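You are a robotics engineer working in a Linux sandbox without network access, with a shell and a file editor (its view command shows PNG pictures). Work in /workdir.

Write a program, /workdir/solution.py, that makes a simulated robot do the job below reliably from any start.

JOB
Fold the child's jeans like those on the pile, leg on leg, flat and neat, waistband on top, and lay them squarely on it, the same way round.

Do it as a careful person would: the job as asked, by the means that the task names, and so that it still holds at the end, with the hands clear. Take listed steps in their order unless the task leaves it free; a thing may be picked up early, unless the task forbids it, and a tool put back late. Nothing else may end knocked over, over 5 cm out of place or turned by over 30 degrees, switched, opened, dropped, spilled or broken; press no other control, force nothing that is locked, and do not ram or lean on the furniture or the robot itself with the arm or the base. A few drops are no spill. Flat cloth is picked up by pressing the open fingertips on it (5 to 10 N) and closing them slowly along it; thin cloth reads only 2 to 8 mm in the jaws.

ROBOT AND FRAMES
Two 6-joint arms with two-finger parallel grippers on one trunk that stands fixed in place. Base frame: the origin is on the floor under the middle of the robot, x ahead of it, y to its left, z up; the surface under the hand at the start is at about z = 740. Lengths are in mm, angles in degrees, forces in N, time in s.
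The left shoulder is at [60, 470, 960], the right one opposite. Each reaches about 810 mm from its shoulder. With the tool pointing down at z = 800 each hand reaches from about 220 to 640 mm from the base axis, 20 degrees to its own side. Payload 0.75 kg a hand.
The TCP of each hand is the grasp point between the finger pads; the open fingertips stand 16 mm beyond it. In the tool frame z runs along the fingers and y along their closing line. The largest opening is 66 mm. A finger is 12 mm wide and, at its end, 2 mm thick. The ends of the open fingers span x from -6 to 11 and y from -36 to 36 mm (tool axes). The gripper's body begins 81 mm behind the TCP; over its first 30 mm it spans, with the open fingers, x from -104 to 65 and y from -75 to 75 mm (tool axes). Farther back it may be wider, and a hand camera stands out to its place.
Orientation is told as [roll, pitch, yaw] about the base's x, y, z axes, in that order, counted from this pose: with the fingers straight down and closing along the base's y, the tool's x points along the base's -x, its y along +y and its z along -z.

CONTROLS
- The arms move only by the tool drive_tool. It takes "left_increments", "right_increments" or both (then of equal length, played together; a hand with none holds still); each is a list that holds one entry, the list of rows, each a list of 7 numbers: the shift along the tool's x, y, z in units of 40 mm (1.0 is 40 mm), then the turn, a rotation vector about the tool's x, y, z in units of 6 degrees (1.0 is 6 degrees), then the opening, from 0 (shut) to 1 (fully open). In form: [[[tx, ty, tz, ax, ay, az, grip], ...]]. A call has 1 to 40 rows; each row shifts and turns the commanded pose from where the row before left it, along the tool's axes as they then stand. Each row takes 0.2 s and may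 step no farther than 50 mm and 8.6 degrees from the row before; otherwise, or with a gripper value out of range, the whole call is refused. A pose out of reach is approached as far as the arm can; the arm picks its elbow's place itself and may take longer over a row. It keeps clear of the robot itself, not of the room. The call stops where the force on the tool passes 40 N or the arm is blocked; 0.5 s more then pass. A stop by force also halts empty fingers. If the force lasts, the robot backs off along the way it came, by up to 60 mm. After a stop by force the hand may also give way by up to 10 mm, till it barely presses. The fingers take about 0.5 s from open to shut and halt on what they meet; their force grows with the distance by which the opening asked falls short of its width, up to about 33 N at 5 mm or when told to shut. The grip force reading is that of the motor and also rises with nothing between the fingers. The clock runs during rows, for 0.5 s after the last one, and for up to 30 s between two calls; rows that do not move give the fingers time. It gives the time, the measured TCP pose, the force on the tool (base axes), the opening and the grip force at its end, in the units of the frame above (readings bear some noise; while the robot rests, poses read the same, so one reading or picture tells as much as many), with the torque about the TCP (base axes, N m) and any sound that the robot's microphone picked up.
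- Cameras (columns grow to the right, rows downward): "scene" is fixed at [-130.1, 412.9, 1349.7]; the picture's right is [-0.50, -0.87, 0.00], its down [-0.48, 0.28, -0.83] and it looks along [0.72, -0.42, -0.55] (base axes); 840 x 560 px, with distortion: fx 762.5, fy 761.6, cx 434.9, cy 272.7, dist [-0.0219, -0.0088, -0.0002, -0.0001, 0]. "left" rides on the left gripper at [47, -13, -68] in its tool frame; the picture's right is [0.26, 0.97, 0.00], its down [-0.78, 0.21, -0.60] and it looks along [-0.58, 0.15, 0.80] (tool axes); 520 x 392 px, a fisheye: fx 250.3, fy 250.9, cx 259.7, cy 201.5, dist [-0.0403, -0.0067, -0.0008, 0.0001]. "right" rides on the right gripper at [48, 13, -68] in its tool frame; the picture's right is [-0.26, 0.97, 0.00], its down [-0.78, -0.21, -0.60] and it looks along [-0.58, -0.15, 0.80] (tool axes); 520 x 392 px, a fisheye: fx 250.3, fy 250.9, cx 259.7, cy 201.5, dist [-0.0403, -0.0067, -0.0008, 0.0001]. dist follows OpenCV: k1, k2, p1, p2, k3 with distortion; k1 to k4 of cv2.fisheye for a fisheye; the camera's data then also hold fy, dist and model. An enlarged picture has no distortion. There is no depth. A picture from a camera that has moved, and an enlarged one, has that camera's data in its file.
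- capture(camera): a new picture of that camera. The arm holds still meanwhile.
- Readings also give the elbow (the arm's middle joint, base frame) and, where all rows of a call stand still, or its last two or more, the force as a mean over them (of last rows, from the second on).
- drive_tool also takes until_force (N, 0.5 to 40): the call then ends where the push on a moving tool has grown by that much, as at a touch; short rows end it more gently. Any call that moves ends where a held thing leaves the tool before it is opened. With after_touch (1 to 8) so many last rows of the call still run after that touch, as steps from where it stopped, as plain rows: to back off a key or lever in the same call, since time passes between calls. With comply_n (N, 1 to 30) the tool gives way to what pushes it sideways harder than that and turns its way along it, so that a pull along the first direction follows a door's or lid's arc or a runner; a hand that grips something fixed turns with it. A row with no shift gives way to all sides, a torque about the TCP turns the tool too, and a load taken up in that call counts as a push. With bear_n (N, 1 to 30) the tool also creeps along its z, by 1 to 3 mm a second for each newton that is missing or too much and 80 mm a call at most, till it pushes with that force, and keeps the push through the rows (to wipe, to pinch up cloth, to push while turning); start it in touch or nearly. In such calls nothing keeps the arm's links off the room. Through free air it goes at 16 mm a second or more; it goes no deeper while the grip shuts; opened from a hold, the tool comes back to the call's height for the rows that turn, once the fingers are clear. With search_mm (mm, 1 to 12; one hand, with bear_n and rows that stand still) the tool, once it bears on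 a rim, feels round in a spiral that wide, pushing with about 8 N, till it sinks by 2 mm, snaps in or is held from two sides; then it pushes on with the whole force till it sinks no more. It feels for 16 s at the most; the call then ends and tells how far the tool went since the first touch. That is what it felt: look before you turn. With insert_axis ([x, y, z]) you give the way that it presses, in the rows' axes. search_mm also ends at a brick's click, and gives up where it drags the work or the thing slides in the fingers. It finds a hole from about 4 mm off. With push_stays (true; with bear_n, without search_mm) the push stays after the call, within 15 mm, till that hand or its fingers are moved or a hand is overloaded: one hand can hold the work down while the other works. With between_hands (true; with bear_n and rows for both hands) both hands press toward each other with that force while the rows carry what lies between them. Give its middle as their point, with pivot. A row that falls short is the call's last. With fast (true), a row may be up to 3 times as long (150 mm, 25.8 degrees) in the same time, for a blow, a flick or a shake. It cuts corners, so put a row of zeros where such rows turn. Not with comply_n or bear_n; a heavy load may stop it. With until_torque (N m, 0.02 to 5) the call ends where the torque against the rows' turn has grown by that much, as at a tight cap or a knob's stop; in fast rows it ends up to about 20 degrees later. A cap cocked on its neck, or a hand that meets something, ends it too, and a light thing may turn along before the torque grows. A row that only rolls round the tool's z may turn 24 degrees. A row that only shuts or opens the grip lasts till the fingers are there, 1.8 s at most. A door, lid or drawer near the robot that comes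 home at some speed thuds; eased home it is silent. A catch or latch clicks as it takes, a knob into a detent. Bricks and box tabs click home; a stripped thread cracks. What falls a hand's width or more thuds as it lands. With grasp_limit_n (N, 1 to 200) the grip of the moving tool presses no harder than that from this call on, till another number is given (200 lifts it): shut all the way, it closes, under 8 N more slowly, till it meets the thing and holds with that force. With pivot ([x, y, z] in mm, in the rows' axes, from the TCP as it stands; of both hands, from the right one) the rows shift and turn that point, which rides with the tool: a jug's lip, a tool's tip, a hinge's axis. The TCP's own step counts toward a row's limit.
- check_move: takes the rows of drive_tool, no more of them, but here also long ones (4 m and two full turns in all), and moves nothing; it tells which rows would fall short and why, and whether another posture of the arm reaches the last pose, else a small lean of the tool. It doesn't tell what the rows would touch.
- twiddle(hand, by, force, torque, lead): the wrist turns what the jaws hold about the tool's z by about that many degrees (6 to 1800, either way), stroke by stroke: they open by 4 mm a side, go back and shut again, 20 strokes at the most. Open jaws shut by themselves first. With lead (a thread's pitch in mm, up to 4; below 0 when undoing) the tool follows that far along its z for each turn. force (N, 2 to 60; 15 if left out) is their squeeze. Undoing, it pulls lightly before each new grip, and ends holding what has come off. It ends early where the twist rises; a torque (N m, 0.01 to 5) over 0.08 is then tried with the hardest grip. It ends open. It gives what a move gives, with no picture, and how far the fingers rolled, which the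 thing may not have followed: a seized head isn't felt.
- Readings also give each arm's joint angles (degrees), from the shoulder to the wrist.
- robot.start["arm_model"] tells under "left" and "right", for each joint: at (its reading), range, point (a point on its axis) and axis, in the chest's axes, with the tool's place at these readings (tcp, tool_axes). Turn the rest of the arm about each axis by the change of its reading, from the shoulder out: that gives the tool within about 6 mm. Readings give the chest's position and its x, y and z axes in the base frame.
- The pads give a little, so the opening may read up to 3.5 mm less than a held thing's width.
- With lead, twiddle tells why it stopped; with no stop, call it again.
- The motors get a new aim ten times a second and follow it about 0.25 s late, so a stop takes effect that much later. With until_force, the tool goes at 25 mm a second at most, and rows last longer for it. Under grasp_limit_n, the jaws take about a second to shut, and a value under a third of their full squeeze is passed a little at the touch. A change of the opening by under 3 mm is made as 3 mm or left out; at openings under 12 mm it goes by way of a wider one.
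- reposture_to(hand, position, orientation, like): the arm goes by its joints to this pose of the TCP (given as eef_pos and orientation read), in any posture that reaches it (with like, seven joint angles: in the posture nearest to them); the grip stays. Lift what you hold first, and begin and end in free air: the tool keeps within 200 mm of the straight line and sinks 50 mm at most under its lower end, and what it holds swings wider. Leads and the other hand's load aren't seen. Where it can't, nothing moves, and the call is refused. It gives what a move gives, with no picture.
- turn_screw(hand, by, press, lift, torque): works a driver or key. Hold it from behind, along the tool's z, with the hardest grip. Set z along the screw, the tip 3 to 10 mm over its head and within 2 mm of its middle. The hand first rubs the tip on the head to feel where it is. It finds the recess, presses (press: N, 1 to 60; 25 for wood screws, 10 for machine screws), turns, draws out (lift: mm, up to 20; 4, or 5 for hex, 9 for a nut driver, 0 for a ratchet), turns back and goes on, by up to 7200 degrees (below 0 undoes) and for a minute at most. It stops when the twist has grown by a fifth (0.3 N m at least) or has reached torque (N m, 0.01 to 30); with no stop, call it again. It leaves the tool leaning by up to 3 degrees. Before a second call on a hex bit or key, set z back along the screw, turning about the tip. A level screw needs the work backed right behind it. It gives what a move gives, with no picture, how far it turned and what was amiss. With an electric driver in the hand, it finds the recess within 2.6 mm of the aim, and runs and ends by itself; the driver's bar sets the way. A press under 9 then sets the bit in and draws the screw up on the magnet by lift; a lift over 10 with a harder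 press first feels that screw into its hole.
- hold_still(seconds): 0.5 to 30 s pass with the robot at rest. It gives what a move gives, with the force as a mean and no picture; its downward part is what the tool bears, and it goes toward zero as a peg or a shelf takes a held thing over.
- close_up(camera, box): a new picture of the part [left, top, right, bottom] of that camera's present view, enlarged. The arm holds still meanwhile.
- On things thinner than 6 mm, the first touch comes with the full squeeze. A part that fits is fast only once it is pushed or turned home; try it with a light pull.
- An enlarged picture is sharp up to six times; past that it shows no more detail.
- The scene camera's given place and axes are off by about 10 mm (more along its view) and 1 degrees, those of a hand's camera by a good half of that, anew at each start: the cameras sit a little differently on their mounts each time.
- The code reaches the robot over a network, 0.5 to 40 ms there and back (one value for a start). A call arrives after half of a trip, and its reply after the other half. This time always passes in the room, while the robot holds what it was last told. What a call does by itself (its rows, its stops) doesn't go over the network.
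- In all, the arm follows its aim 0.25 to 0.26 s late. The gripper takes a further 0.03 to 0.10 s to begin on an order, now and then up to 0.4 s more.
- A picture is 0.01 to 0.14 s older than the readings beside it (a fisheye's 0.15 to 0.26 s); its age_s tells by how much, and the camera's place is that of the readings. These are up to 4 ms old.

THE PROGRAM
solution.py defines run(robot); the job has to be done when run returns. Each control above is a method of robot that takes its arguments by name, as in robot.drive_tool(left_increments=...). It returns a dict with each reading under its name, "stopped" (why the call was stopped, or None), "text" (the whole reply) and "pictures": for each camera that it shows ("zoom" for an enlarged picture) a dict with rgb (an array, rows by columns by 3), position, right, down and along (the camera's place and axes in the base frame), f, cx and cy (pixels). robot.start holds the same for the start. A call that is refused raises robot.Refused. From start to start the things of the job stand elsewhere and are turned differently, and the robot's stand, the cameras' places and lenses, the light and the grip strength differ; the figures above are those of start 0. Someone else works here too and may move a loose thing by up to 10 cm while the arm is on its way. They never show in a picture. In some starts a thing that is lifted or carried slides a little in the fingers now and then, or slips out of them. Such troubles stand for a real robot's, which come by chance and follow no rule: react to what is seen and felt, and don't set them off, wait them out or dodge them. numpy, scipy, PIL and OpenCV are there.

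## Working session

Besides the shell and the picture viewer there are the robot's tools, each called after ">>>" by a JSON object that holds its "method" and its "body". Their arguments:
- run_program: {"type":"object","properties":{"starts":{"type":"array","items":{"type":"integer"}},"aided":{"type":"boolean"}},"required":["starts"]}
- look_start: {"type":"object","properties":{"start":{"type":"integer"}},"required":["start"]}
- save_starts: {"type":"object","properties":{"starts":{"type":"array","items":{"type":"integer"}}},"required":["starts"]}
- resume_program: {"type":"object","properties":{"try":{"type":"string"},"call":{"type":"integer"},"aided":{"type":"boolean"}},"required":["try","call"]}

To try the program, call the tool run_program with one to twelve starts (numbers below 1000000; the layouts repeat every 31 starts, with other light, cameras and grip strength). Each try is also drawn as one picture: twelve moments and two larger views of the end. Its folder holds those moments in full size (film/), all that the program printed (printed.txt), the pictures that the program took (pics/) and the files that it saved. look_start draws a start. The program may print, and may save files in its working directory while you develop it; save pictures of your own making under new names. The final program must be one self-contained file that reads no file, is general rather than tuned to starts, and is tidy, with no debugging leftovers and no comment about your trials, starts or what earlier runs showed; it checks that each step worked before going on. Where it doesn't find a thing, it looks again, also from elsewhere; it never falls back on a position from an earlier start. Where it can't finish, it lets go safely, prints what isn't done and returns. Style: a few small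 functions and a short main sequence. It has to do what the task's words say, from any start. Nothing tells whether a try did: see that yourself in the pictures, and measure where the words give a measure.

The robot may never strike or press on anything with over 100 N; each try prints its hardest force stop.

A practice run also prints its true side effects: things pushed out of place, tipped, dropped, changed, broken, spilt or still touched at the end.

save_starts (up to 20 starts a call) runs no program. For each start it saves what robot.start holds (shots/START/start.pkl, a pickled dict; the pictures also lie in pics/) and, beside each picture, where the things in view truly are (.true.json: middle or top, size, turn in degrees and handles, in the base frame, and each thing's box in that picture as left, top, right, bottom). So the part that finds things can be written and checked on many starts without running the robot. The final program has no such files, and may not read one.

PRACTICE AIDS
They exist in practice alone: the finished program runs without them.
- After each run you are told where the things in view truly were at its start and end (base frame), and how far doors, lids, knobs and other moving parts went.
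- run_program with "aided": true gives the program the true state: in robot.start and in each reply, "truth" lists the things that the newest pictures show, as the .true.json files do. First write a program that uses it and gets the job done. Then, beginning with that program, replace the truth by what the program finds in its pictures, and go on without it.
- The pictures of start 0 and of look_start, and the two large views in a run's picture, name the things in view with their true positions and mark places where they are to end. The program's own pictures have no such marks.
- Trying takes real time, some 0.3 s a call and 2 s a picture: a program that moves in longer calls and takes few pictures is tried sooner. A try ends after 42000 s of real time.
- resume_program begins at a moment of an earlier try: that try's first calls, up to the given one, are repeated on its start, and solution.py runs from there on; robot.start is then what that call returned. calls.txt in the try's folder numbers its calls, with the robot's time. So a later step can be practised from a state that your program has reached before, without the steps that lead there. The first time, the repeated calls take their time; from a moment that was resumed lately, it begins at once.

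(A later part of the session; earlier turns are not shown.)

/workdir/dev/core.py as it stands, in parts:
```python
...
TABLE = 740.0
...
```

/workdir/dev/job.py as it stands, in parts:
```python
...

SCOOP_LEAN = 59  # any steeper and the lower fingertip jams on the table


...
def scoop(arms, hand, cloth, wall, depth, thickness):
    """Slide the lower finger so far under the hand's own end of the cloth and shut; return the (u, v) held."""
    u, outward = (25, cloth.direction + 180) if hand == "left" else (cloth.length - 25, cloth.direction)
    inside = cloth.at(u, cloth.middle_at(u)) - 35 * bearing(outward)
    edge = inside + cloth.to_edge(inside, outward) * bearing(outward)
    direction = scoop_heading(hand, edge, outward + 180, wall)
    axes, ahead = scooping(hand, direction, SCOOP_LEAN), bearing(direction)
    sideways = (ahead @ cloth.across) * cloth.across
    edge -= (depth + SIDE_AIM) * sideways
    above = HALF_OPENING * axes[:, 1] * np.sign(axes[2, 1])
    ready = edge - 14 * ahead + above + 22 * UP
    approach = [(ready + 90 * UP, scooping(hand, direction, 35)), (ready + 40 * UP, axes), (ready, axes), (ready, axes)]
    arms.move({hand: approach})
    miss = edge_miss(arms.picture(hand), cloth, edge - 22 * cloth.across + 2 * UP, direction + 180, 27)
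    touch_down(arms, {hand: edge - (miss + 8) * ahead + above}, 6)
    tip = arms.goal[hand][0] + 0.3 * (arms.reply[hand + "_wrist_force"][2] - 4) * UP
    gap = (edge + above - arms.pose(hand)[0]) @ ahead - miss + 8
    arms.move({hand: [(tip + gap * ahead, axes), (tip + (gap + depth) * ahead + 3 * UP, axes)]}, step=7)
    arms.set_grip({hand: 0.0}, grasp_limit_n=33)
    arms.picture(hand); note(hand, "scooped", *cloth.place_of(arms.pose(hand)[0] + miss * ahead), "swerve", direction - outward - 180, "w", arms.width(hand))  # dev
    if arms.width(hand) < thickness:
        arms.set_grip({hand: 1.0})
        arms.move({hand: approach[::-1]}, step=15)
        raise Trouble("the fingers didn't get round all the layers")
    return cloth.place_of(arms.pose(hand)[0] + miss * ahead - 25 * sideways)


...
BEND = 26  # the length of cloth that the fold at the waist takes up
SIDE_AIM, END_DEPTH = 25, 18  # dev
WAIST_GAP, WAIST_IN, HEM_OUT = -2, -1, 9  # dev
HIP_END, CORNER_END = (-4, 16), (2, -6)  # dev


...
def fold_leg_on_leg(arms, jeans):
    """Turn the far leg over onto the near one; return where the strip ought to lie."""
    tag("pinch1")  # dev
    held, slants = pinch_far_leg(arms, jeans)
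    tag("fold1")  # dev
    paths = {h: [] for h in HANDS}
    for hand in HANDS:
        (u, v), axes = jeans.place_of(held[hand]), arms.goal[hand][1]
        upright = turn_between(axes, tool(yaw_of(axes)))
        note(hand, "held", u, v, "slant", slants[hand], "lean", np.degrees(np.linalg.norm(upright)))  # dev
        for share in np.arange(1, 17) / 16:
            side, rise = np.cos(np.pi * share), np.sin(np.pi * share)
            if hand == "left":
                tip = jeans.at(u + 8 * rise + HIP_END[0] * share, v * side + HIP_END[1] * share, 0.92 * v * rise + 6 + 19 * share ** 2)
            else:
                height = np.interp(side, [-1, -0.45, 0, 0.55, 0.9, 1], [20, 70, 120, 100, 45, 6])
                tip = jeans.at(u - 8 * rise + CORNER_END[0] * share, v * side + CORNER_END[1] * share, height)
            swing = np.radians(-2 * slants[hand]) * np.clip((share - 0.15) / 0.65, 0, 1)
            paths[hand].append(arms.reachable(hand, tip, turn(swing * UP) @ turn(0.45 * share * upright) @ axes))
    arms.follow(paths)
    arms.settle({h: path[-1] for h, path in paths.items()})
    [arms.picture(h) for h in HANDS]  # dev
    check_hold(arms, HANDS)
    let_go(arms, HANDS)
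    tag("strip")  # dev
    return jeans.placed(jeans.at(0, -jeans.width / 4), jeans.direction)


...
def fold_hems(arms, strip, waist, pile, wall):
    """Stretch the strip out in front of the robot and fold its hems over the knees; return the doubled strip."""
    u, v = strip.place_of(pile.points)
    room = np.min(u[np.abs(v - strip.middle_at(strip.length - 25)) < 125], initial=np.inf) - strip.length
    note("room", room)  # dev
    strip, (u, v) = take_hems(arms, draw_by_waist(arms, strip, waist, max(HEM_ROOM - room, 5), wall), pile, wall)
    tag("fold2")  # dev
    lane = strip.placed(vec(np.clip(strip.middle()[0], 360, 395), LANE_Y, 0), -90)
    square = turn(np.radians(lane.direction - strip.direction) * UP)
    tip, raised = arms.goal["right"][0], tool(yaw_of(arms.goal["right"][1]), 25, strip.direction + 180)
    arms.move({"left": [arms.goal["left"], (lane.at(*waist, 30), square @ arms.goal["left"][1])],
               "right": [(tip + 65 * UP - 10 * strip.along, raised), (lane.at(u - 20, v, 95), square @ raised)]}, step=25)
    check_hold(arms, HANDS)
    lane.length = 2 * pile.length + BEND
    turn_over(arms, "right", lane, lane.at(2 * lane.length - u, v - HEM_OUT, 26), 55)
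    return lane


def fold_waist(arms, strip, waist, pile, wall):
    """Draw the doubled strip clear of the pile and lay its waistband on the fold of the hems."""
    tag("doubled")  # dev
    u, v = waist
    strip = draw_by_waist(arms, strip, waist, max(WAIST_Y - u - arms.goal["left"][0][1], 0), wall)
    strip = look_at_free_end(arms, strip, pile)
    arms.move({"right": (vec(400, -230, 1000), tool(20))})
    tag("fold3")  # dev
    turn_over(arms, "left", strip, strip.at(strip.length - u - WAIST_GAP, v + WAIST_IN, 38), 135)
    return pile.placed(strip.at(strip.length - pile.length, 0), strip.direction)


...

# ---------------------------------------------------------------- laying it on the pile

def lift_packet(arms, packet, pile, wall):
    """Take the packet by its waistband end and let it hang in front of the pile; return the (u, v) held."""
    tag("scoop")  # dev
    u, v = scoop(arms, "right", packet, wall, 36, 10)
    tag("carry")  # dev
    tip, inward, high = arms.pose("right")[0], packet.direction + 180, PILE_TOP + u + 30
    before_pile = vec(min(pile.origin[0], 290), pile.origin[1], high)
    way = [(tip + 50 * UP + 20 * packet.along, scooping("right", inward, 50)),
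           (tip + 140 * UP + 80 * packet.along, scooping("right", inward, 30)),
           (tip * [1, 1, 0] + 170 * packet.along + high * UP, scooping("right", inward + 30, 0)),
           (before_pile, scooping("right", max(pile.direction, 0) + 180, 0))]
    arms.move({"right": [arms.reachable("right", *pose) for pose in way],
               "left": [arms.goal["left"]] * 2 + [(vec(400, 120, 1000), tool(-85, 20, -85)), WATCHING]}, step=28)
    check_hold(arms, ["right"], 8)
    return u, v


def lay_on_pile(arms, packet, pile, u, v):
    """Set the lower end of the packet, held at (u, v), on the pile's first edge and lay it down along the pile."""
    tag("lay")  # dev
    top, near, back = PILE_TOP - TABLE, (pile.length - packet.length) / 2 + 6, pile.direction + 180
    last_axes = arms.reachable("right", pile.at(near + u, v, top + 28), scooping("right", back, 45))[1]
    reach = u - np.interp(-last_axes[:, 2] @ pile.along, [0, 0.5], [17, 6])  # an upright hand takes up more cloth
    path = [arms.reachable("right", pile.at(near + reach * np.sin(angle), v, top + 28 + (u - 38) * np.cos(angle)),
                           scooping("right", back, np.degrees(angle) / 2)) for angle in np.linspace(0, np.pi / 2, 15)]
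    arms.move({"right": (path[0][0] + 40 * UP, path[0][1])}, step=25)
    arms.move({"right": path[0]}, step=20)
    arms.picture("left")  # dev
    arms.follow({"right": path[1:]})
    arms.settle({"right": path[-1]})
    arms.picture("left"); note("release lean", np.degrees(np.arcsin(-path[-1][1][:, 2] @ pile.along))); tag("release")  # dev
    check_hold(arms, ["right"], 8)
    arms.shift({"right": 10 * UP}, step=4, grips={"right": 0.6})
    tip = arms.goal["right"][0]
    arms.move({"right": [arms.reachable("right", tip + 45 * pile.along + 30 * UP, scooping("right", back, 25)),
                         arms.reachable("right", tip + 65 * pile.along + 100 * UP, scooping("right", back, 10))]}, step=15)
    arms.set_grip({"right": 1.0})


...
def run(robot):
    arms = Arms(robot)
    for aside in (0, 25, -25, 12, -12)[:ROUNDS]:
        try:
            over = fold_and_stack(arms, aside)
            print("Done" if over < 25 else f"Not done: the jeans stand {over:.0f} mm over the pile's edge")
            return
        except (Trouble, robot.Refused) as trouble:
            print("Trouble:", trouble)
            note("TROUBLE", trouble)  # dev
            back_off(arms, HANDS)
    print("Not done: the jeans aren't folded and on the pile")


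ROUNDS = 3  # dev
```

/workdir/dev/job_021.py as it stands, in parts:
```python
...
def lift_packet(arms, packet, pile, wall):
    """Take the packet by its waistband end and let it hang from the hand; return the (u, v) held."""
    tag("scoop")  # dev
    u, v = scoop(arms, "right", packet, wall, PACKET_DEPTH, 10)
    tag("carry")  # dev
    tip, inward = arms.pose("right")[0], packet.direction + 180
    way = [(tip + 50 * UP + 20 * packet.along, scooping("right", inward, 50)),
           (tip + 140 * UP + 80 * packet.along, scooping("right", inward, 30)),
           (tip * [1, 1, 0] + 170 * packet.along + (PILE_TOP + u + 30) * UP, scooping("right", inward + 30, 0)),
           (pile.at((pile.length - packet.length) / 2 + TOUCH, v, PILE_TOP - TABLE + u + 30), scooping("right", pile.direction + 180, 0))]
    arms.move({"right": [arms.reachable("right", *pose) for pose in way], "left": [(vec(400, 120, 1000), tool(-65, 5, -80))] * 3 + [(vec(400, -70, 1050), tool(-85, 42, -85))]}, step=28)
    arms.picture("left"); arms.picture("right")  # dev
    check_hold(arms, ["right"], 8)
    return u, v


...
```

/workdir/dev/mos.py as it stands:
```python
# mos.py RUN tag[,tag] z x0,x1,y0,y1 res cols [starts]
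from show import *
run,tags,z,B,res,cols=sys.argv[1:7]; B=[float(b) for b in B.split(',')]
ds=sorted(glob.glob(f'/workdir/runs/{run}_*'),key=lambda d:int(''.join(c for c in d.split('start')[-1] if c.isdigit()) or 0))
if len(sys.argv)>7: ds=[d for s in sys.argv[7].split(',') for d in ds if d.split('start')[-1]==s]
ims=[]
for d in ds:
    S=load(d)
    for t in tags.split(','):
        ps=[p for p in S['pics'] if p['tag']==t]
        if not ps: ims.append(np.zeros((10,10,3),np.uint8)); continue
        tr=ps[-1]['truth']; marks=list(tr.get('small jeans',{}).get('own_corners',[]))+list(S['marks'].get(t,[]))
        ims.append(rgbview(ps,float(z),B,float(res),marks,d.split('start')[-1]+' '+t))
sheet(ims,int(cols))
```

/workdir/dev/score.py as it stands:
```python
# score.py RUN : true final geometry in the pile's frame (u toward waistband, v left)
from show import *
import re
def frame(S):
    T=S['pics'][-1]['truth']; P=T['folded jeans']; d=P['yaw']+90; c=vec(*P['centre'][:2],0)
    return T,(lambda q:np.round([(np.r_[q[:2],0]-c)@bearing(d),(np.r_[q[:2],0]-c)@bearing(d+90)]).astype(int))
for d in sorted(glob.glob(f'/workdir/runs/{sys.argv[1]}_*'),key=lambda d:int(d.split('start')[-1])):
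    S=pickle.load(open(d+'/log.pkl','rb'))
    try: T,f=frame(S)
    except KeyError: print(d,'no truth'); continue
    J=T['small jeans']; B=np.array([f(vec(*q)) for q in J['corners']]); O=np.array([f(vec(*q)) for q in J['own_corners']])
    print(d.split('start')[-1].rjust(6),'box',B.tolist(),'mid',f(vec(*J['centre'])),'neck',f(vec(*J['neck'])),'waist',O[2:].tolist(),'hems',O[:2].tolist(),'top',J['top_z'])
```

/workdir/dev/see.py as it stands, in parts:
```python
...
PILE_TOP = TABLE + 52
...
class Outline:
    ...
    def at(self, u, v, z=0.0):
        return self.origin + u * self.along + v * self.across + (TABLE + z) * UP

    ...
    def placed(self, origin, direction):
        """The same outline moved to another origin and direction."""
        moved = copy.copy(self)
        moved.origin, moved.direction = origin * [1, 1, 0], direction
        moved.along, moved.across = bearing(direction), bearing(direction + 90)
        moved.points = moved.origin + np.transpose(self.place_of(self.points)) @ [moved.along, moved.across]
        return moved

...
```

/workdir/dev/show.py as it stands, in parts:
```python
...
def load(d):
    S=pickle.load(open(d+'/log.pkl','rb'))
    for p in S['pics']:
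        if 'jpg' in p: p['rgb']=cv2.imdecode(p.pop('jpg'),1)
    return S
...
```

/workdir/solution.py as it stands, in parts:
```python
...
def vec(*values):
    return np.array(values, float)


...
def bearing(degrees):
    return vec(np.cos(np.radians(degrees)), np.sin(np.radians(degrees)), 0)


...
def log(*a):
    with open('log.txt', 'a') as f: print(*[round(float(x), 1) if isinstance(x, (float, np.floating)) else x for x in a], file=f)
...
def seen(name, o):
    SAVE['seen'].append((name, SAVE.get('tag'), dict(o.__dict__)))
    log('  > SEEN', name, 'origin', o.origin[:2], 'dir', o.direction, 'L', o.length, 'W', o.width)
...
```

>>> {"method": "run_program", "body": {"starts": [2,17,18,19,22,23,24,25,28,29,30,15], "aided": true}}

```text
start 2: the program ran to its end; ended at 190 s after 163 calls; force stops 0; side effects: none; picture: runs/023_start2/film.png
truly, at the start (base frame, mm): small jeans middle [417.0, 137.0, 744.0], its own corners (two of the hem, then the upper outer ends) [[223.0, -179.0, 749.0], [598.0, -186.0, 749.0], [551.0, 459.0, 748.0], [299.0, 463.0, 751.0]], the middle of its top edge [423.0, 462.0, 742.0], 100% lying open
truly, at the end (base frame, mm): small jeans middle [520.0, -292.0, 806.0], its own corners (two of the hem, then the upper outer ends) [[499.0, -383.0, 821.0], [491.0, -377.0, 799.0], [625.0, -295.0, 825.0], [613.0, -311.0, 838.0]], the middle of its top edge [613.0, -198.0, 819.0], 25% lying open; folded jeans middle [510.0, -291.0, 779.0], turned -89.0 degrees; folded jeans middle [506.0, -294.0, 753.0], turned -92.0 degrees; soap bar middle [762.0, -460.0, 754.0], turned -88.0 degrees
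Done

start 17: the program ran to its end; ended at 165 s after 138 calls; force stops 0; side effects: none; picture: runs/023_start17/film.png
truly, at the start (base frame, mm): small jeans middle [452.0, 111.0, 744.0], its own corners (two of the hem, then the upper outer ends) [[264.0, -208.0, 749.0], [639.0, -209.0, 749.0], [580.0, 435.0, 748.0], [329.0, 435.0, 751.0]], the middle of its top edge [452.0, 436.0, 742.0], 100% lying open
truly, at the end (base frame, mm): small jeans middle [547.0, -407.0, 806.0], its own corners (two of the hem, then the upper outer ends) [[498.0, -484.0, 823.0], [494.0, -473.0, 800.0], [653.0, -440.0, 824.0], [635.0, -454.0, 837.0]], the middle of its top edge [667.0, -343.0, 818.0], 24% lying open; folded jeans middle [538.0, -404.0, 779.0], turned -105.0 degrees; folded jeans middle [533.0, -411.0, 753.0], turned -107.0 degrees; soap bar middle [812.0, -510.0, 754.0], turned -88.0 degrees
Done

start 18: the program ran to its end; ended at 198 s after 165 calls; force stops 0; side effects: none; picture: runs/023_start18/film.png
truly, at the start (base frame, mm): small jeans middle [414.0, 101.0, 744.0], its own corners (two of the hem, then the upper outer ends) [[188.0, -193.0, 749.0], [560.0, -239.0, 749.0], [580.0, 407.0, 748.0], [331.0, 438.0, 751.0]], the middle of its top edge [454.0, 424.0, 742.0], 100% lying open
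truly, at the end (base frame, mm): small jeans middle [515.0, -396.0, 806.0], its own corners (two of the hem, then the upper outer ends) [[527.0, -490.0, 824.0], [516.0, -487.0, 801.0], [613.0, -346.0, 824.0], [609.0, -375.0, 834.0]], the middle of its top edge [559.0, -273.0, 821.0], 25% lying open; folded jeans middle [500.0, -401.0, 779.0], turned -62.0 degrees; folded jeans middle [496.0, -410.0, 753.0], turned -64.0 degrees; soap bar middle [762.0, -510.0, 754.0], turned -88.0 degrees
Done

start 19: the program ran to its end; ended at 177 s after 144 calls; force stops 0; side effects: none; picture: runs/023_start19/film.png
truly, at the start (base frame, mm): small jeans middle [439.0, 87.0, 744.0], its own corners (two of the hem, then the upper outer ends) [[245.0, -228.0, 749.0], [620.0, -236.0, 749.0], [573.0, 409.0, 748.0], [322.0, 413.0, 751.0]], the middle of its top edge [446.0, 412.0, 742.0], 100% lying open
truly, at the end (base frame, mm): small jeans middle [457.0, -375.0, 806.0], its own corners (two of the hem, then the upper outer ends) [[442.0, -464.0, 819.0], [443.0, -454.0, 796.0], [564.0, -369.0, 823.0], [551.0, -390.0, 837.0]], the middle of its top edge [543.0, -274.0, 820.0], 24% lying open; folded jeans middle [444.0, -378.0, 779.0], turned -82.0 degrees; folded jeans middle [435.0, -384.0, 753.0], turned -85.0 degrees; soap bar middle [762.0, -510.0, 754.0], turned -88.0 degrees
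Done

start 22: the program ran to its end; ended at 168 s after 141 calls; force stops 0; side effects: none; picture: runs/023_start22/film.png
truly, at the start (base frame, mm): small jeans middle [417.0, 104.0, 744.0], its own corners (two of the hem, then the upper outer ends) [[255.0, -229.0, 749.0], [629.0, -200.0, 749.0], [519.0, 438.0, 748.0], [268.0, 417.0, 751.0]], the middle of its top edge [392.0, 428.0, 742.0], 100% lying open; folded jeans middle [505.0, -383.0, 779.0], turned -106.0 degrees; folded jeans middle [500.0, -391.0, 753.0], turned -109.0 degrees
truly, at the end (base frame, mm): small jeans middle [517.0, -389.0, 806.0], its own corners (two of the hem, then the upper outer ends) [[460.0, -458.0, 823.0], [456.0, -448.0, 803.0], [620.0, -423.0, 824.0], [599.0, -441.0, 834.0]], the middle of its top edge [635.0, -330.0, 820.0], 24% lying open; folded jeans middle [505.0, -383.0, 779.0], turned -106.0 degrees; folded jeans middle [500.0, -391.0, 753.0], turned -109.0 degrees; soap bar middle [762.0, -510.0, 754.0], turned -88.0 degrees
Done

start 23: the program ran to its end; ended at 169 s after 137 calls; force stops 0; side effects: none; picture: runs/023_start23/film.png
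truly, at the start (base frame, mm): small jeans middle [377.0, 112.0, 744.0], its own corners (two of the hem, then the upper outer ends) [[205.0, -216.0, 749.0], [580.0, -198.0, 749.0], [489.0, 442.0, 748.0], [238.0, 430.0, 751.0]], the middle of its top edge [362.0, 437.0, 742.0], 100% lying open; pitcher middle [703.0, 510.0, 825.0], turned -99.0 degrees
truly, at the end (base frame, mm): small jeans middle [354.0, -402.0, 806.0], its own corners (two of the hem, then the upper outer ends) [[338.0, -488.0, 821.0], [335.0, -488.0, 800.0], [461.0, -392.0, 824.0], [449.0, -415.0, 836.0]], the middle of its top edge [434.0, -300.0, 819.0], 24% lying open; folded jeans middle [347.0, -407.0, 779.0], turned -79.0 degrees; folded jeans middle [339.0, -414.0, 753.0], turned -82.0 degrees
Done

start 24: the program ran to its end; ended at 168 s after 140 calls; force stops 0; side effects: none; picture: runs/023_start24/film.png
truly, at the start (base frame, mm): small jeans middle [449.0, 132.0, 744.0], its own corners (two of the hem, then the upper outer ends) [[218.0, -158.0, 749.0], [590.0, -210.0, 749.0], [620.0, 436.0, 748.0], [371.0, 470.0, 751.0]], the middle of its top edge [494.0, 454.0, 742.0], 100% lying open
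truly, at the end (base frame, mm): small jeans middle [520.0, -347.0, 805.0], its own corners (two of the hem, then the upper outer ends) [[496.0, -440.0, 818.0], [493.0, -431.0, 794.0], [633.0, -336.0, 823.0], [622.0, -364.0, 839.0]], the middle of its top edge [621.0, -252.0, 823.0], 26% lying open; folded jeans middle [512.0, -346.0, 779.0], turned -89.0 degrees; folded jeans middle [507.0, -348.0, 753.0], turned -91.0 degrees; soap bar middle [812.0, -510.0, 754.0], turned -88.0 degrees
Done

start 25: the program ran to its end; ended at 167 s after 138 calls; force stops 0; side effects: none; picture: runs/023_start25/film.png
truly, at the start (base frame, mm): small jeans middle [374.0, 75.0, 744.0], its own corners (two of the hem, then the upper outer ends) [[212.0, -258.0, 749.0], [586.0, -229.0, 749.0], [476.0, 408.0, 748.0], [226.0, 388.0, 751.0]], the middle of its top edge [349.0, 399.0, 742.0], 100% lying open
truly, at the end (base frame, mm): small jeans middle [490.0, -385.0, 806.0], its own corners (two of the hem, then the upper outer ends) [[451.0, -453.0, 820.0], [451.0, -460.0, 803.0], [600.0, -409.0, 826.0], [581.0, -424.0, 840.0]], the middle of its top edge [599.0, -309.0, 822.0], 24% lying open; folded jeans middle [477.0, -385.0, 779.0], turned -95.0 degrees; folded jeans middle [473.0, -391.0, 753.0], turned -98.0 degrees; soap bar middle [762.0, -510.0, 754.0], turned -88.0 degrees
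Done

start 28: the program ran to its end; ended at 170 s after 139 calls; force stops 0; side effects: none; picture: runs/023_start28/film.png
truly, at the start (base frame, mm): small jeans middle [376.0, 95.0, 744.0], its own corners (two of the hem, then the upper outer ends) [[193.0, -227.0, 749.0], [568.0, -222.0, 749.0], [499.0, 421.0, 748.0], [248.0, 417.0, 751.0]], the middle of its top edge [372.0, 420.0, 742.0], 100% lying open; folded jeans middle [440.0, -350.0, 779.0], turned -83.0 degrees; pitcher middle [753.0, 510.0, 825.0], turned -99.0 degrees; folded jeans middle [432.0, -355.0, 753.0], turned -85.0 degrees
truly, at the end (base frame, mm): small jeans middle [451.0, -348.0, 806.0], its own corners (two of the hem, then the upper outer ends) [[437.0, -433.0, 822.0], [434.0, -434.0, 797.0], [559.0, -338.0, 826.0], [546.0, -357.0, 837.0]], the middle of its top edge [535.0, -240.0, 817.0], 25% lying open; folded jeans middle [440.0, -350.0, 779.0], turned -83.0 degrees; folded jeans middle [432.0, -355.0, 753.0], turned -85.0 degrees; soap bar middle [762.0, -510.0, 754.0], turned -88.0 degrees
Done

start 29: the program ran to its end; ended at 174 s after 143 calls; force stops 0; side effects: none; picture: runs/023_start29/film.png
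truly, at the start (base frame, mm): small jeans middle [459.0, 99.0, 744.0], its own corners (two of the hem, then the upper outer ends) [[297.0, -234.0, 749.0], [671.0, -205.0, 749.0], [561.0, 432.0, 748.0], [311.0, 412.0, 751.0]], the middle of its top edge [434.0, 423.0, 742.0], 100% lying open; folded jeans middle [377.0, -412.0, 779.0], turned -91.0 degrees; folded jeans middle [374.0, -416.0, 753.0], turned -94.0 degrees
truly, at the end (base frame, mm): small jeans middle [384.0, -409.0, 806.0], its own corners (two of the hem, then the upper outer ends) [[343.0, -482.0, 815.0], [334.0, -487.0, 802.0], [487.0, -444.0, 825.0], [472.0, -439.0, 839.0]], the middle of its top edge [489.0, -325.0, 815.0], 23% lying open; folded jeans middle [377.0, -412.0, 779.0], turned -91.0 degrees; folded jeans middle [374.0, -416.0, 753.0], turned -94.0 degrees
Done

start 30: the program ran to its end; ended at 170 s after 139 calls; force stops 0; side effects: none; picture: runs/023_start30/film.png
truly, at the start (base frame, mm): small jeans middle [418.0, 81.0, 744.0], its own corners (two of the hem, then the upper outer ends) [[217.0, -230.0, 749.0], [592.0, -246.0, 749.0], [559.0, 400.0, 748.0], [308.0, 410.0, 751.0]], the middle of its top edge [431.0, 406.0, 742.0], 100% lying open; folded jeans middle [455.0, -378.0, 779.0], turned -62.0 degrees
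truly, at the end (base frame, mm): small jeans middle [466.0, -371.0, 806.0], its own corners (two of the hem, then the upper outer ends) [[476.0, -454.0, 818.0], [473.0, -452.0, 801.0], [566.0, -329.0, 825.0], [559.0, -352.0, 836.0]], the middle of its top edge [510.0, -245.0, 818.0], 24% lying open; folded jeans middle [455.0, -378.0, 779.0], turned -62.0 degrees; folded jeans middle [451.0, -387.0, 753.0], turned -65.0 degrees; soap bar middle [762.0, -510.0, 754.0], turned -88.0 degrees
Done

start 15: the program ran to its end; ended at 168 s after 137 calls; force stops 0; side effects: none; picture: runs/023_start15/film.png
truly, at the start (base frame, mm): small jeans middle [555.0, 94.0, 744.0], its own corners (two of the hem, then the upper outer ends) [[332.0, -202.0, 749.0], [705.0, -245.0, 749.0], [718.0, 402.0, 748.0], [468.0, 430.0, 751.0]], the middle of its top edge [591.0, 417.0, 742.0], 100% lying open
truly, at the end (base frame, mm): small jeans middle [568.0, -360.0, 805.0], its own corners (two of the hem, then the upper outer ends) [[535.0, -451.0, 811.0], [524.0, -421.0, 801.0], [679.0, -387.0, 823.0], [664.0, -403.0, 835.0]], the middle of its top edge [686.0, -287.0, 817.0], 25% lying open; folded jeans middle [557.0, -367.0, 779.0], turned -100.0 degrees; folded jeans middle [553.0, -376.0, 753.0], turned -102.0 degrees
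Done
```

```bash
cd /workdir
cd dev; python3 score.py 023; for s in 2 15 17 18 19 22 23 24 25 28 29 30; do echo "== $s"; grep -E "corner gap|pile from left|TROUBLE|!!|over |Trace|edge miss" ../runs/023_start$s/log.txt | cut -c4-110 | tr '\n' ';' ; echo; sed -n '/== end$/,$p' ../runs/023_start$s/log.txt | grep -E "truth own|patted|== " | sed -E 's/.*top ([0-9.]+).*/\1/' | tr '\n' ' '; echo; done
```

```text
     2 box [[129, -68], [106, 96], [-122, 73], [-114, -85]] mid [10 -1] neck [105  91] waist [[115, -6], [103, -22]] hems [[-13, -92], [-20, -86]] top 846.0
    15 box [[114, 106], [-119, 86], [-114, -82], [128, -63]] mid [10  9] neck [113 101] waist [[124, 1], [112, -17]] hems [[-7, -87], [-23, -59]] top 842.0
    17 box [[112, 96], [-120, 70], [-111, -88], [125, -65]] mid [ 9 -1] neck [109  92] waist [[120, -5], [107, -23]] hems [[-18, -88], [-25, -78]] top 845.0
    18 box [[128, -70], [117, 94], [-113, 74], [-107, -85]] mid [16 -3] neck [112  85] waist [[126, -4], [108, -28]] hems [[-18, -91], [-26, -83]] top 843.0
    19 box [[130, -65], [116, 94], [-117, 78], [-113, -80]] mid [13  1] neck [113  89] waist [[120, -8], [104, -27]] hems [[-14, -85], [-12, -75]] top 844.0
    22 box [[114, 93], [-110, 76], [-109, -89], [127, -70]] mid [13 -2] neck [110  87] waist [[122, -7], [106, -30]] hems [[-23, -84], [-29, -76]] top 842.0
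    23 box [[122, -62], [109, 95], [-121, 76], [-116, -81]] mid [8 4] neck [106  88] waist [[115, -7], [99, -27]] hems [[-24, -78], [-27, -77]] top 843.0
    24 box [[122, -72], [114, 103], [-118, 78], [-114, -90]] mid [ 8 -1] neck [111  92] waist [[121, 8], [110, -20]] hems [[-18, -94], [-20, -85]] top 848.0
    25 box [[120, 89], [-116, 74], [-109, -84], [123, -64]] mid [13  1] neck [115  86] waist [[125, -13], [107, -30]] hems [[-20, -70], [-19, -77]] top 847.0
    28 box [[127, -65], [109, 101], [-122, 75], [-113, -83]] mid [11  1] neck [108  98] waist [[120, -3], [104, -20]] hems [[-13, -82], [-16, -83]] top 843.0
    29 box [[113, -66], [110, 89], [-119, 87], [-110, -79]] mid [7 3] neck [110  89] waist [[111, -30], [95, -25]] hems [[-33, -71], [-42, -76]] top 841.0
    30 box [[128, -67], [112, 96], [-117, 76], [-112, -83]] mid [13  1] neck [111  92] waist [[121, -9], [104, -26]] hems [[-17, -77], [-19, -74]] top 843.0
== 2
 corner gap 33.6; edge miss 1.5 bare% 0.9; edge miss 0.5 bare% 0.9; edge miss 1.5 bare% 1.1; edge miss 0.5 bare% 0.1; edge miss 0.5 bare% 0.2; edge miss -1.5 bare% 0.0; pile from left [5.6 3.7] turn -0.5 gap 11.2 abs [-2.2 15.8]; over -6.9 2.6 0.0;
== end == side == profile == pat 847.0 847.0   > patted 846.0   > patted == end2 
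== 15
 corner gap 75.6; edge miss 0.5 bare% 0.3; edge miss -0.5 bare% 0.3; edge miss -5.5 bare% 2.4; edge miss -5.5 bare% 4.7; edge miss -13.5 bare% 2.5; pile from left [8.5 1.9] turn -0.8 gap 19.5 abs [ 1.  19.9]; over -6.3 7.3 5.1;
== end == side == profile == pat 845.0 844.0   > patted 845.0 842.0   > patted == end2 
== 17
 corner gap 128.7; edge miss 0.5 bare% 0.3; edge miss -5.5 bare% 2.8; edge miss -5.5 bare% 1.0; edge miss 1.5 bare% 1.4; edge miss -8.5 bare% 0.1; pile from left [11.1  7.5] turn 0.9 gap 23.9 abs [-2.9 15.2]; over -6.2 1.1 0.2;
== end == side == profile == pat 847.0 846.0   > patted 847.0 844.0   > patted == end2 
== 18
 corner gap 38.2; edge miss -0.5 bare% 0.6; edge miss 0.5 bare% 0.7; edge miss -2.5 bare% 1.4; edge miss -0.5 bare% 0.3; edge miss -0.5 bare% 6.0; edge miss -7.5 bare% 0.1; pile from left [0.7 2.1] turn -0.3 gap 1.8 abs [-2.3 17.5]; over -12.8 6.0 -2.1;
== end == side == profile == pat 846.0   > patted 846.0 843.0   > patted == end2 
== 19
 corner gap 98.4; edge miss 0.5 bare% 0.6; edge miss -4.5 bare% 2.6; edge miss -1.5 bare% 0.2; edge miss 6.5 bare% 3.2; edge miss -1.5 bare% 0.0; pile from left [1.2 1.1] turn -0.2 gap 0.5 abs [ 3.7 19.2]; over -7.8 4.3 -0.7;
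== end == side == profile == pat 847.0 845.0   > patted 847.0 844.0   > patted == end2 
== 22
 corner gap 129.7; edge miss -0.5 bare% 1.8; edge miss -0.5 bare% 1.1; edge miss -2.5 bare% 0.1; edge miss 0.5 bare% 0.5; edge miss -6.5 bare% 0.5; pile from left [10.7 -0.5] turn -0.4 gap 21.6 abs [-2.5 18.4]; over -10.4 3.6 -3.1;
== end == side == profile == pat 846.0 844.0   > patted 842.0   > patted == end2 
== 23
 corner gap 180.0; edge miss 0.5 bare% 0.1; edge miss -6.5 bare% 1.2; edge miss -6.5 bare% 1.1; edge miss 4.5 bare% 2.8; edge miss -4.5 bare% 1.6; pile from left [0.5 3.1] turn 0.2 gap 2.2 abs [3.9 8.1]; over -3.3 -1.0 0.2;
== end == side == profile == pat 843.0 843.0   > patted 845.0 843.0   > patted == end2 
== 24
 corner gap 48.1; edge miss 0.5 bare% 0.1; edge miss -4.5 bare% 2.1; edge miss -3.5 bare% 0.9; edge miss 0.5 bare% 0.5; edge miss -10.5 bare% 0.0; pile from left [2.2 3.2] turn 0.3 gap 7.8 abs [-4.4 16.5]; over -1.4 5.4 4.7;
== end == side == profile == pat 851.0 845.0   > patted 847.0 848.0   > patted == end2 
== 25
 corner gap 80.0; edge miss -0.5 bare% 0.8; edge miss -6.5 bare% 1.9; edge miss -9.5 bare% 1.7; edge miss 7.5 bare% 4.8; edge miss -5.5 bare% 0.3; pile from left [4.4 4.1] turn -0.5 gap 11.6 abs [-1.6 14.8]; over -9.1 6.3 -4.4;
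== end == side == profile == pat 849.0 847.0   > patted 849.0 847.0   > patted == end2 
== 28
 corner gap 49.5; edge miss -0.5 bare% 0.5; edge miss -5.5 bare% 1.7; edge miss -3.5 bare% 0.5; edge miss 7.5 bare% 3.1; edge miss -0.5 bare% 0.3; pile from left [1.5 8. ] turn -0.1 gap 2.8 abs [-1.9  7.8]; over -5.6 2.4 1.3;
== end == side == profile == pat 846.0 846.0   > patted 847.0 843.0   > patted == end2 
== 29
 corner gap 233.1; edge miss -0.5 bare% 0.9; edge miss 1.5 bare% 1.2; edge miss -8.5 bare% 1.6; edge miss -1.5 bare% 5.6; edge miss -4.5 bare% 0.5; pile from left [-1.5  0.6] turn 0.3 gap 2.9 abs [-7.3 16.6]; over -4.6 -2.6 -0.8;
== end == side == profile == pat 843.0 842.0   > patted 842.0   > patted == end2 
== 30
 corner gap 70.4; edge miss -0.5 bare% 1.0; edge miss -6.5 bare% 2.0; edge miss -2.5 bare% 0.6; edge miss 6.5 bare% 1.2; edge miss 0.5 bare% 0.8; pile from left [0.3 1.2] turn 0.7 gap 0.9 abs [-7.2 15.3]; over -7.8 3.4 -2.3;
== end == side == profile == pat 844.0 844.0   > patted 843.0   > patted == end2 
```

```bash
cd /workdir; ls runs/023_start28/pics | tail -12; grep -n close_up runs/023_start28/calls.txt | cut -c1-150
```

```text
148_zoom.json
148_zoom.png
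153_left.json
153_left.png
157_left.json
157_left.png
158_zoom.json
158_zoom.png
161_right.json
161_right.png
163_right.json
163_right.png
126:126 154.2 s close_up
135:135 164.8 s close_up
```

```bash
cd /workdir; python3 - <<'P'
import glob,cv2,numpy as np
ims=[]
for s in (28,23,29,30,19,2):
    f=sorted(glob.glob(f'runs/023_start{s}/pics/*_zoom.png'))[0]; im=cv2.imread(f)[::-1,::-1]; im=cv2.resize(im,(600,450)); im=np.clip(im*(170/np.percentile(im,90)),0,255).astype(np.uint8); cv2.putText(im,str(s),(5,20),0,.7,(0,255,255),2); ims.append(im)
cv2.imwrite('view/a.png',np.vstack([np.hstack(ims[:3]),np.hstack(ims[3:])]))
P
```

```text
(no output)
```

View /workdir/view/a.png

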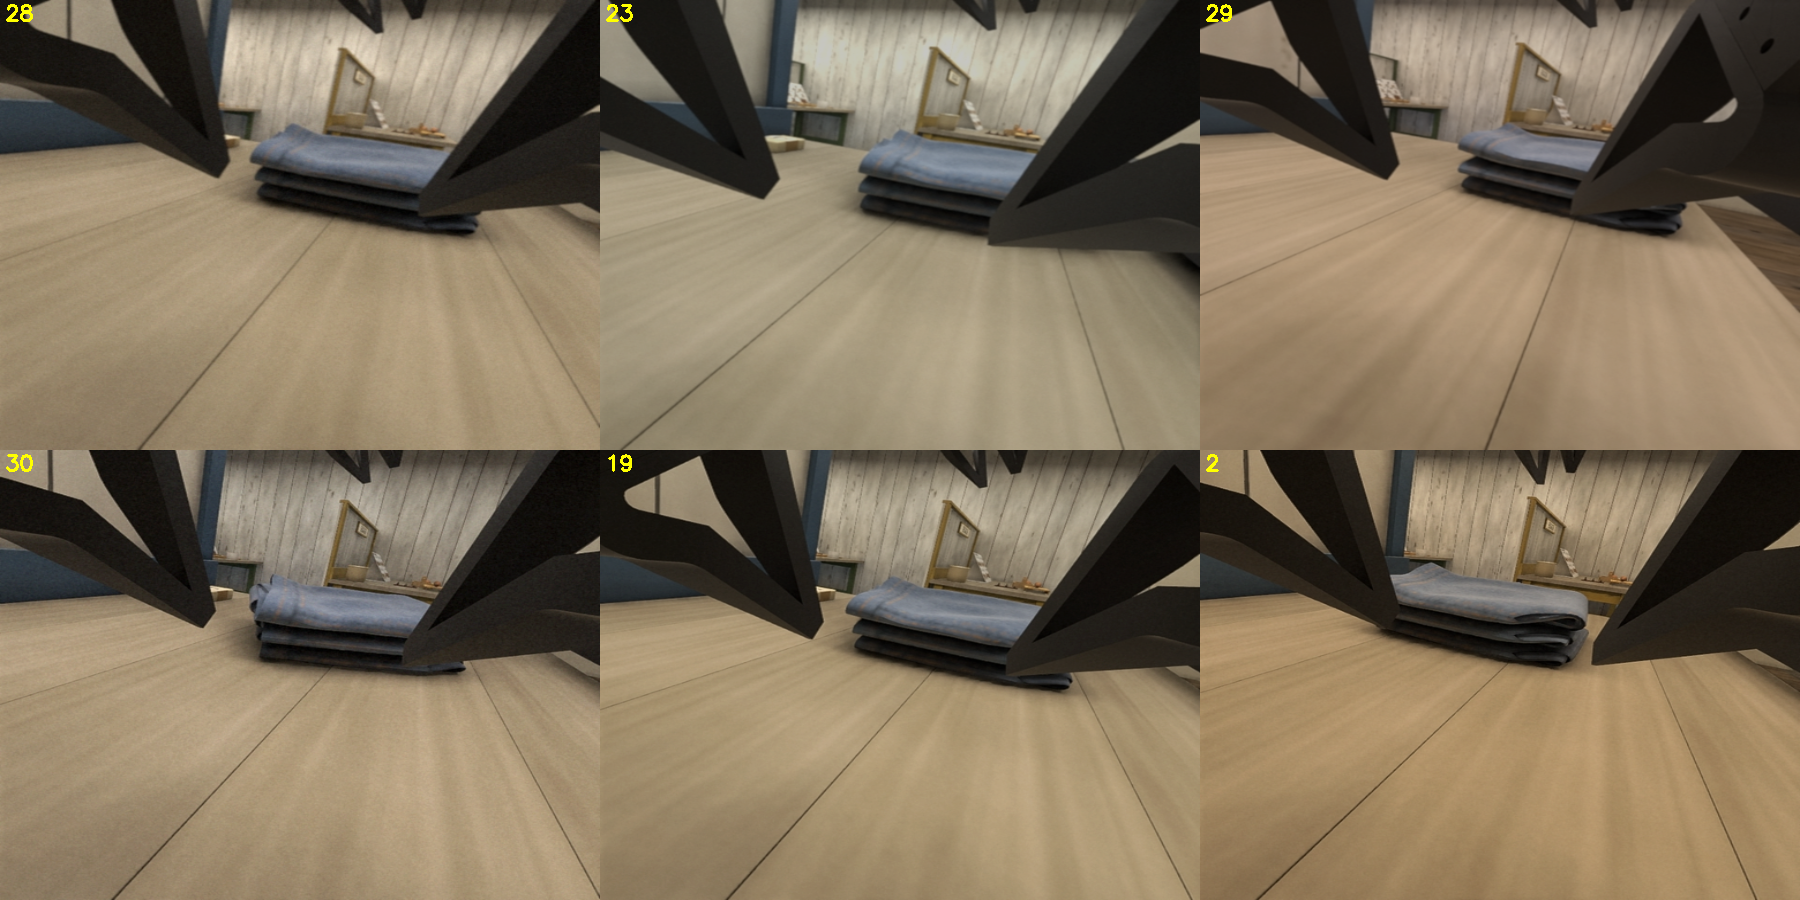

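```bash
cd /workdir/dev; cat > bias.py <<'P'
from show import *
import sys; sys.path.insert(0,'/workdir')
import solution as J
rows=[]
for run in sys.argv[1].split(','):
  for d in sorted(glob.glob(f'/workdir/runs/{run}_*'),key=lambda d:int(d.split('start')[-1])):
    S=pickle.load(open(d+'/log.pkl','rb')); seen={n:o for n,t,o in S['seen']}
    if 'end' not in seen: continue
    p,e=seen['pile'],seen['end']; mid=lambda o:o['origin']+o['along']*o['length']/2
    c=mid(e)-mid(p); T=S['pics'][-1]['truth']; P=T['folded jeans']; j=seen['jeans']
    tc=mid(p)-vec(*P['centre'][:2],0); dd=P['yaw']+90
    B=np.array(T['small jeans']['corners'])*[1,1,0]-vec(*P['centre'][:2],0); u,v=B@bearing(dd),B@bearing(dd+90)
    rows.append([c@p['along'],c@p['across'],e['direction']-p['direction'],e['length']-p['length'],e['width']-p['width'],tc@bearing(dd),tc@bearing(dd+90),p['direction']-dd,j['length'],j['width'],u.min(),u.max(),v.min(),v.max(),p['origin'][0],p['direction']])
    print(d[-11:].ljust(12),np.round(rows[-1],1))
print('   end-pile: u v turn dL dW | pile est err: u v dir | packet L W | true u,u,v,v | pile x, dir'); print(np.median(rows,0),'\n',np.std(rows,0))
P
python3 bias.py 023; python3 mos.py 023 end 825 230,700,-540,-180 1.3 6 >/dev/null
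```

```text
/023_start2  [   4.5    3.     3.9   -0.     1.1    3.1    1.1    0.3  241.4  176.8 -121.7  128.8  -85.    96.2  399.2    1.3]
023_start15  [   7.6    8.5    1.1    7.3    1.6   -1.4    4.8    0.8  245.2  178.3 -118.7  127.8  -82.1  106.5  442.5   -9.2]
023_start17  [   3.5    4.1    4.9    0.6   -3.3   -7.4    1.     0.8  241.7  173.6 -120.3  125.   -87.7   96.2  421.2  -14.2]
023_start18  [   9.4    2.3    2.6    1.2   -1.3   -4.5   -3.2    0.9  242.5  180.  -112.7  128.   -84.5   94.1  398.8   28.9]
023_start19  [   5.3    5.8    3.2    1.7   -4.9  -11.4   -1.2   -0.8  239.5  173.4 -117.3  130.3  -80.    93.7  321.6    7.2]
023_start22  [   6.1    3.2    3.9   -1.1   -6.2    1.9   -0.2    0.4  241.1  171.5 -110.1  127.1  -89.4   93.   397.5  -15.6]
023_start23  [   1.1    7.7    1.8    1.3   -6.3   -1.6    5.8    0.2  240.5  170.9 -120.6  122.3  -81.4   94.9  232.7   11.2]
023_start24  [   3.8    5.4    4.1   10.9    7.7   -2.7   -1.5    0.2  244.7  187.6 -117.7  121.8  -90.   103.   396.6    1.2]
023_start25  [   8.7    4.4    3.4    4.3   -9.5   -8.5   -3.5   -0.2  245.3  170.  -115.9  123.   -83.8   88.8  355.7   -5.2]
023_start28  [   3.4    5.6    3.7    1.5   -2.9   -2.7    2.6    1.   242.6  178.8 -121.7  127.   -82.9  101.5  324.8    8. ]
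023_start29  [   0.8    6.2    1.8   -1.7   -6.5    3.2    4.7    0.3  236.7  168.5 -118.5  113.2  -78.9   88.9  267.6   -0.7]
023_start30  [   5.2    5.4    2.4    1.    -8.1    4.5   -0.1    0.8  239.1  169.  -117.1  128.5  -83.1   96.5  359.8   28.8]
   end-pile: u v turn dL dW | pile est err: u v dir | packet L W | true u,u,v,v | pile x, dir
[   4.8    5.4    3.3    1.3   -4.1   -2.1    0.5    0.3  241.5  173.5 -118.1  127.1  -83.5   95.5  378.2    1.3] 
 [ 2.6  1.8  1.1  3.5  4.7  4.8  3.   0.5  2.5  5.4  3.4  4.5  3.3  5.1 60.4 13.9]
```

View /workdir/view/a.png

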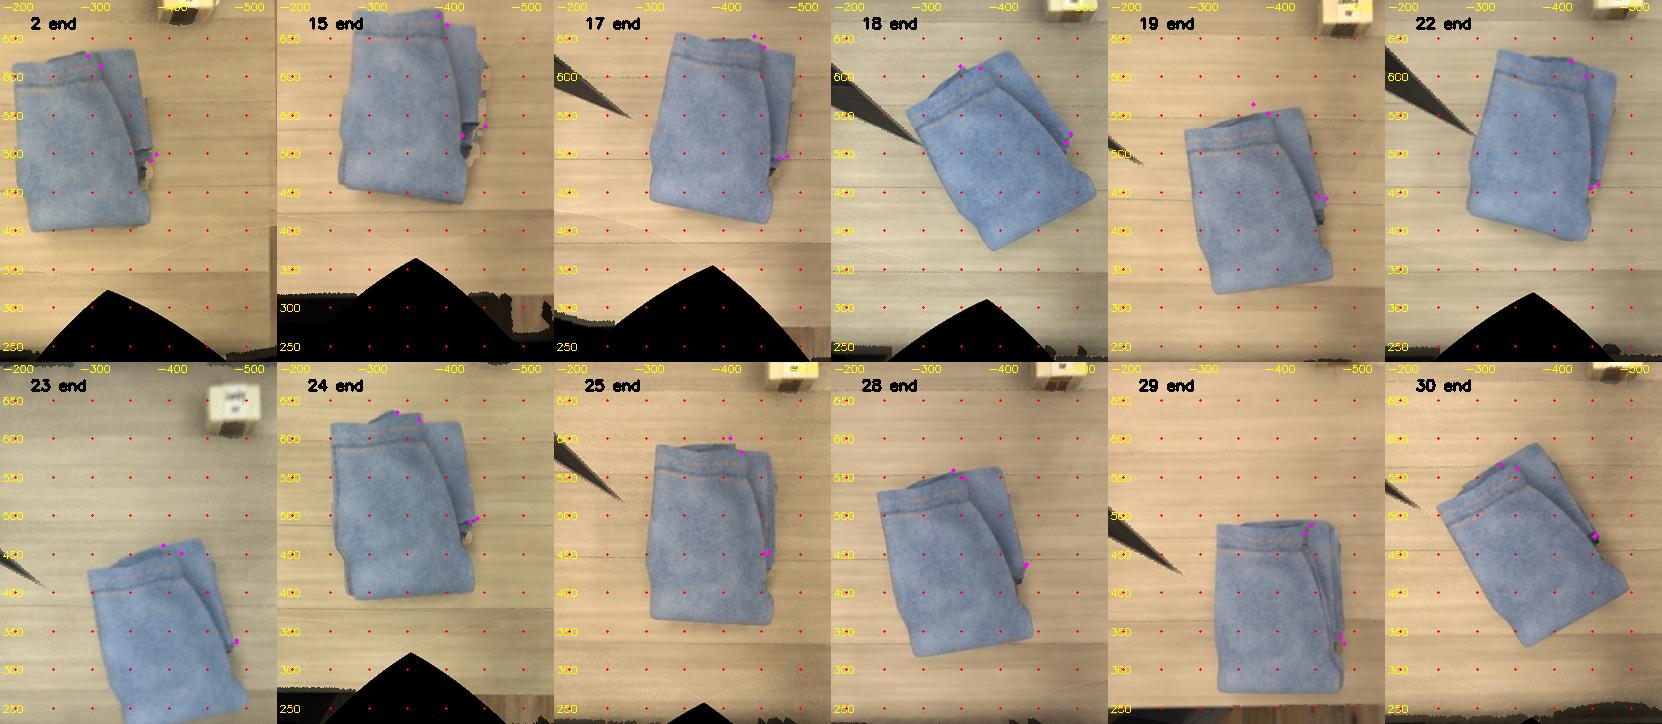

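```bash
cd /workdir/dev; cp job.py job_023.py; python3 - <<'P'
s=open('job.py').read()
def rep(a,b,n=1):
    global s
    assert s.count(a)>=1,a
    s=s.replace(a,b)
rep('''SCOOP_LEAN = 59  # any steeper and the lower fingertip jams on the table
''','''SCOOP_LEAN = 59  # flat enough for the lower fingertip to slide along the table
END_DEPTH, PACKET_DEPTH = 18, 36  # how far it slides under an end of the jeans and under the folded packet
''')
rep('edge -= (depth + SIDE_AIM) * sideways','edge -= (depth + 25) * sideways')
rep('''SIDE_AIM, END_DEPTH = 25, 18  # dev
WAIST_GAP, WAIST_IN, HEM_OUT = -2, -1, 9  # dev
HIP_END, CORNER_END = (-4, 16), (2, -6)  # dev
''','')
rep('''                tip = jeans.at(u + 8 * rise + HIP_END[0] * share, v * side + HIP_END[1] * share, 0.92 * v * rise + 6 + 19 * share ** 2)
''','''                height = 0.92 * v * rise + 6 + 19 * share ** 2
                tip = jeans.at(u + 8 * rise - 4 * share, v * side + 16 * share, height)
''')
rep('tip = jeans.at(u - 8 * rise + CORNER_END[0] * share, v * side + CORNER_END[1] * share, height)','tip = jeans.at(u - 8 * rise + 2 * share, v * side - 6 * share, height)')
rep('v - HEM_OUT, 26)','v - 9, 26)')
rep('strip.at(strip.length - u - WAIST_GAP, v + WAIST_IN, 38)','strip.at(strip.length - u + 2, v - 1, 38)')
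rep('scoop(arms, "right", packet, wall, 36, 10)','scoop(arms, "right", packet, wall, PACKET_DEPTH, 10)')
rep('''# ---------------------------------------------------------------- laying it on the pile

''','''# ---------------------------------------------------------------- laying it on the pile

TWIST = 2.5  # how far the hanging packet turns in the fingers


''')
rep('''    top, near, back = PILE_TOP - TABLE, (pile.length - packet.length) / 2 + 6, pile.direction + 180
''','''    pile = pile.placed(pile.origin, pile.direction - TWIST)
    top, near, back = PILE_TOP - TABLE, (pile.length - packet.length) / 2 + 3, pile.direction + 180
''')
rep('''    for aside in (0, 25, -25, 12, -12)[:ROUNDS]:''','''    for aside in (0, 25, -25, 12, -12):''')
rep('except (Trouble, robot.Refused) as trouble:\n            print','except (Trouble, robot.Refused, ValueError) as trouble:\n            print')
rep('''

ROUNDS = 3  # dev
''','')
open('job.py','w').write(s)
P
cat > final.sh <<'P'
#!/bin/bash
cd /workdir; cat dev/head.py dev/core.py dev/see.py dev/job.py | grep -v '# dev$' > solution.py; python3 -c "import solution" && echo built; wc -l solution.py; awk 'length>120{print FILENAME": "FNR": "length}' solution.py; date
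P
chmod +x final.sh; cat > head.py <<'P'
"""Fold a pair of child's jeans leg on leg and in thirds, and lay them squarely on the pile.

The hands' cameras first look over the table, which also shows how far the arms are off their readings.
The far leg is turned onto the near one, the hems are folded over the knees and the waist over both.
The packet is then lifted by its waistband end and laid down along the pile.
Lengths are in mm, angles in degrees, forces in N.
"""
P
./final.sh; python3 -m pyflakes ../solution.py; python3 -m pycodestyle --version
```

```text
built
918 solution.py
solution.py: 205: 123
solution.py: 305: 127
solution.py: 437: 121
solution.py: 585: 121
solution.py: 814: 122
solution.py: 875: 123
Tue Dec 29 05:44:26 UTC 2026
python3.13: No module named pyflakes
python3.13: No module named pycodestyle
```

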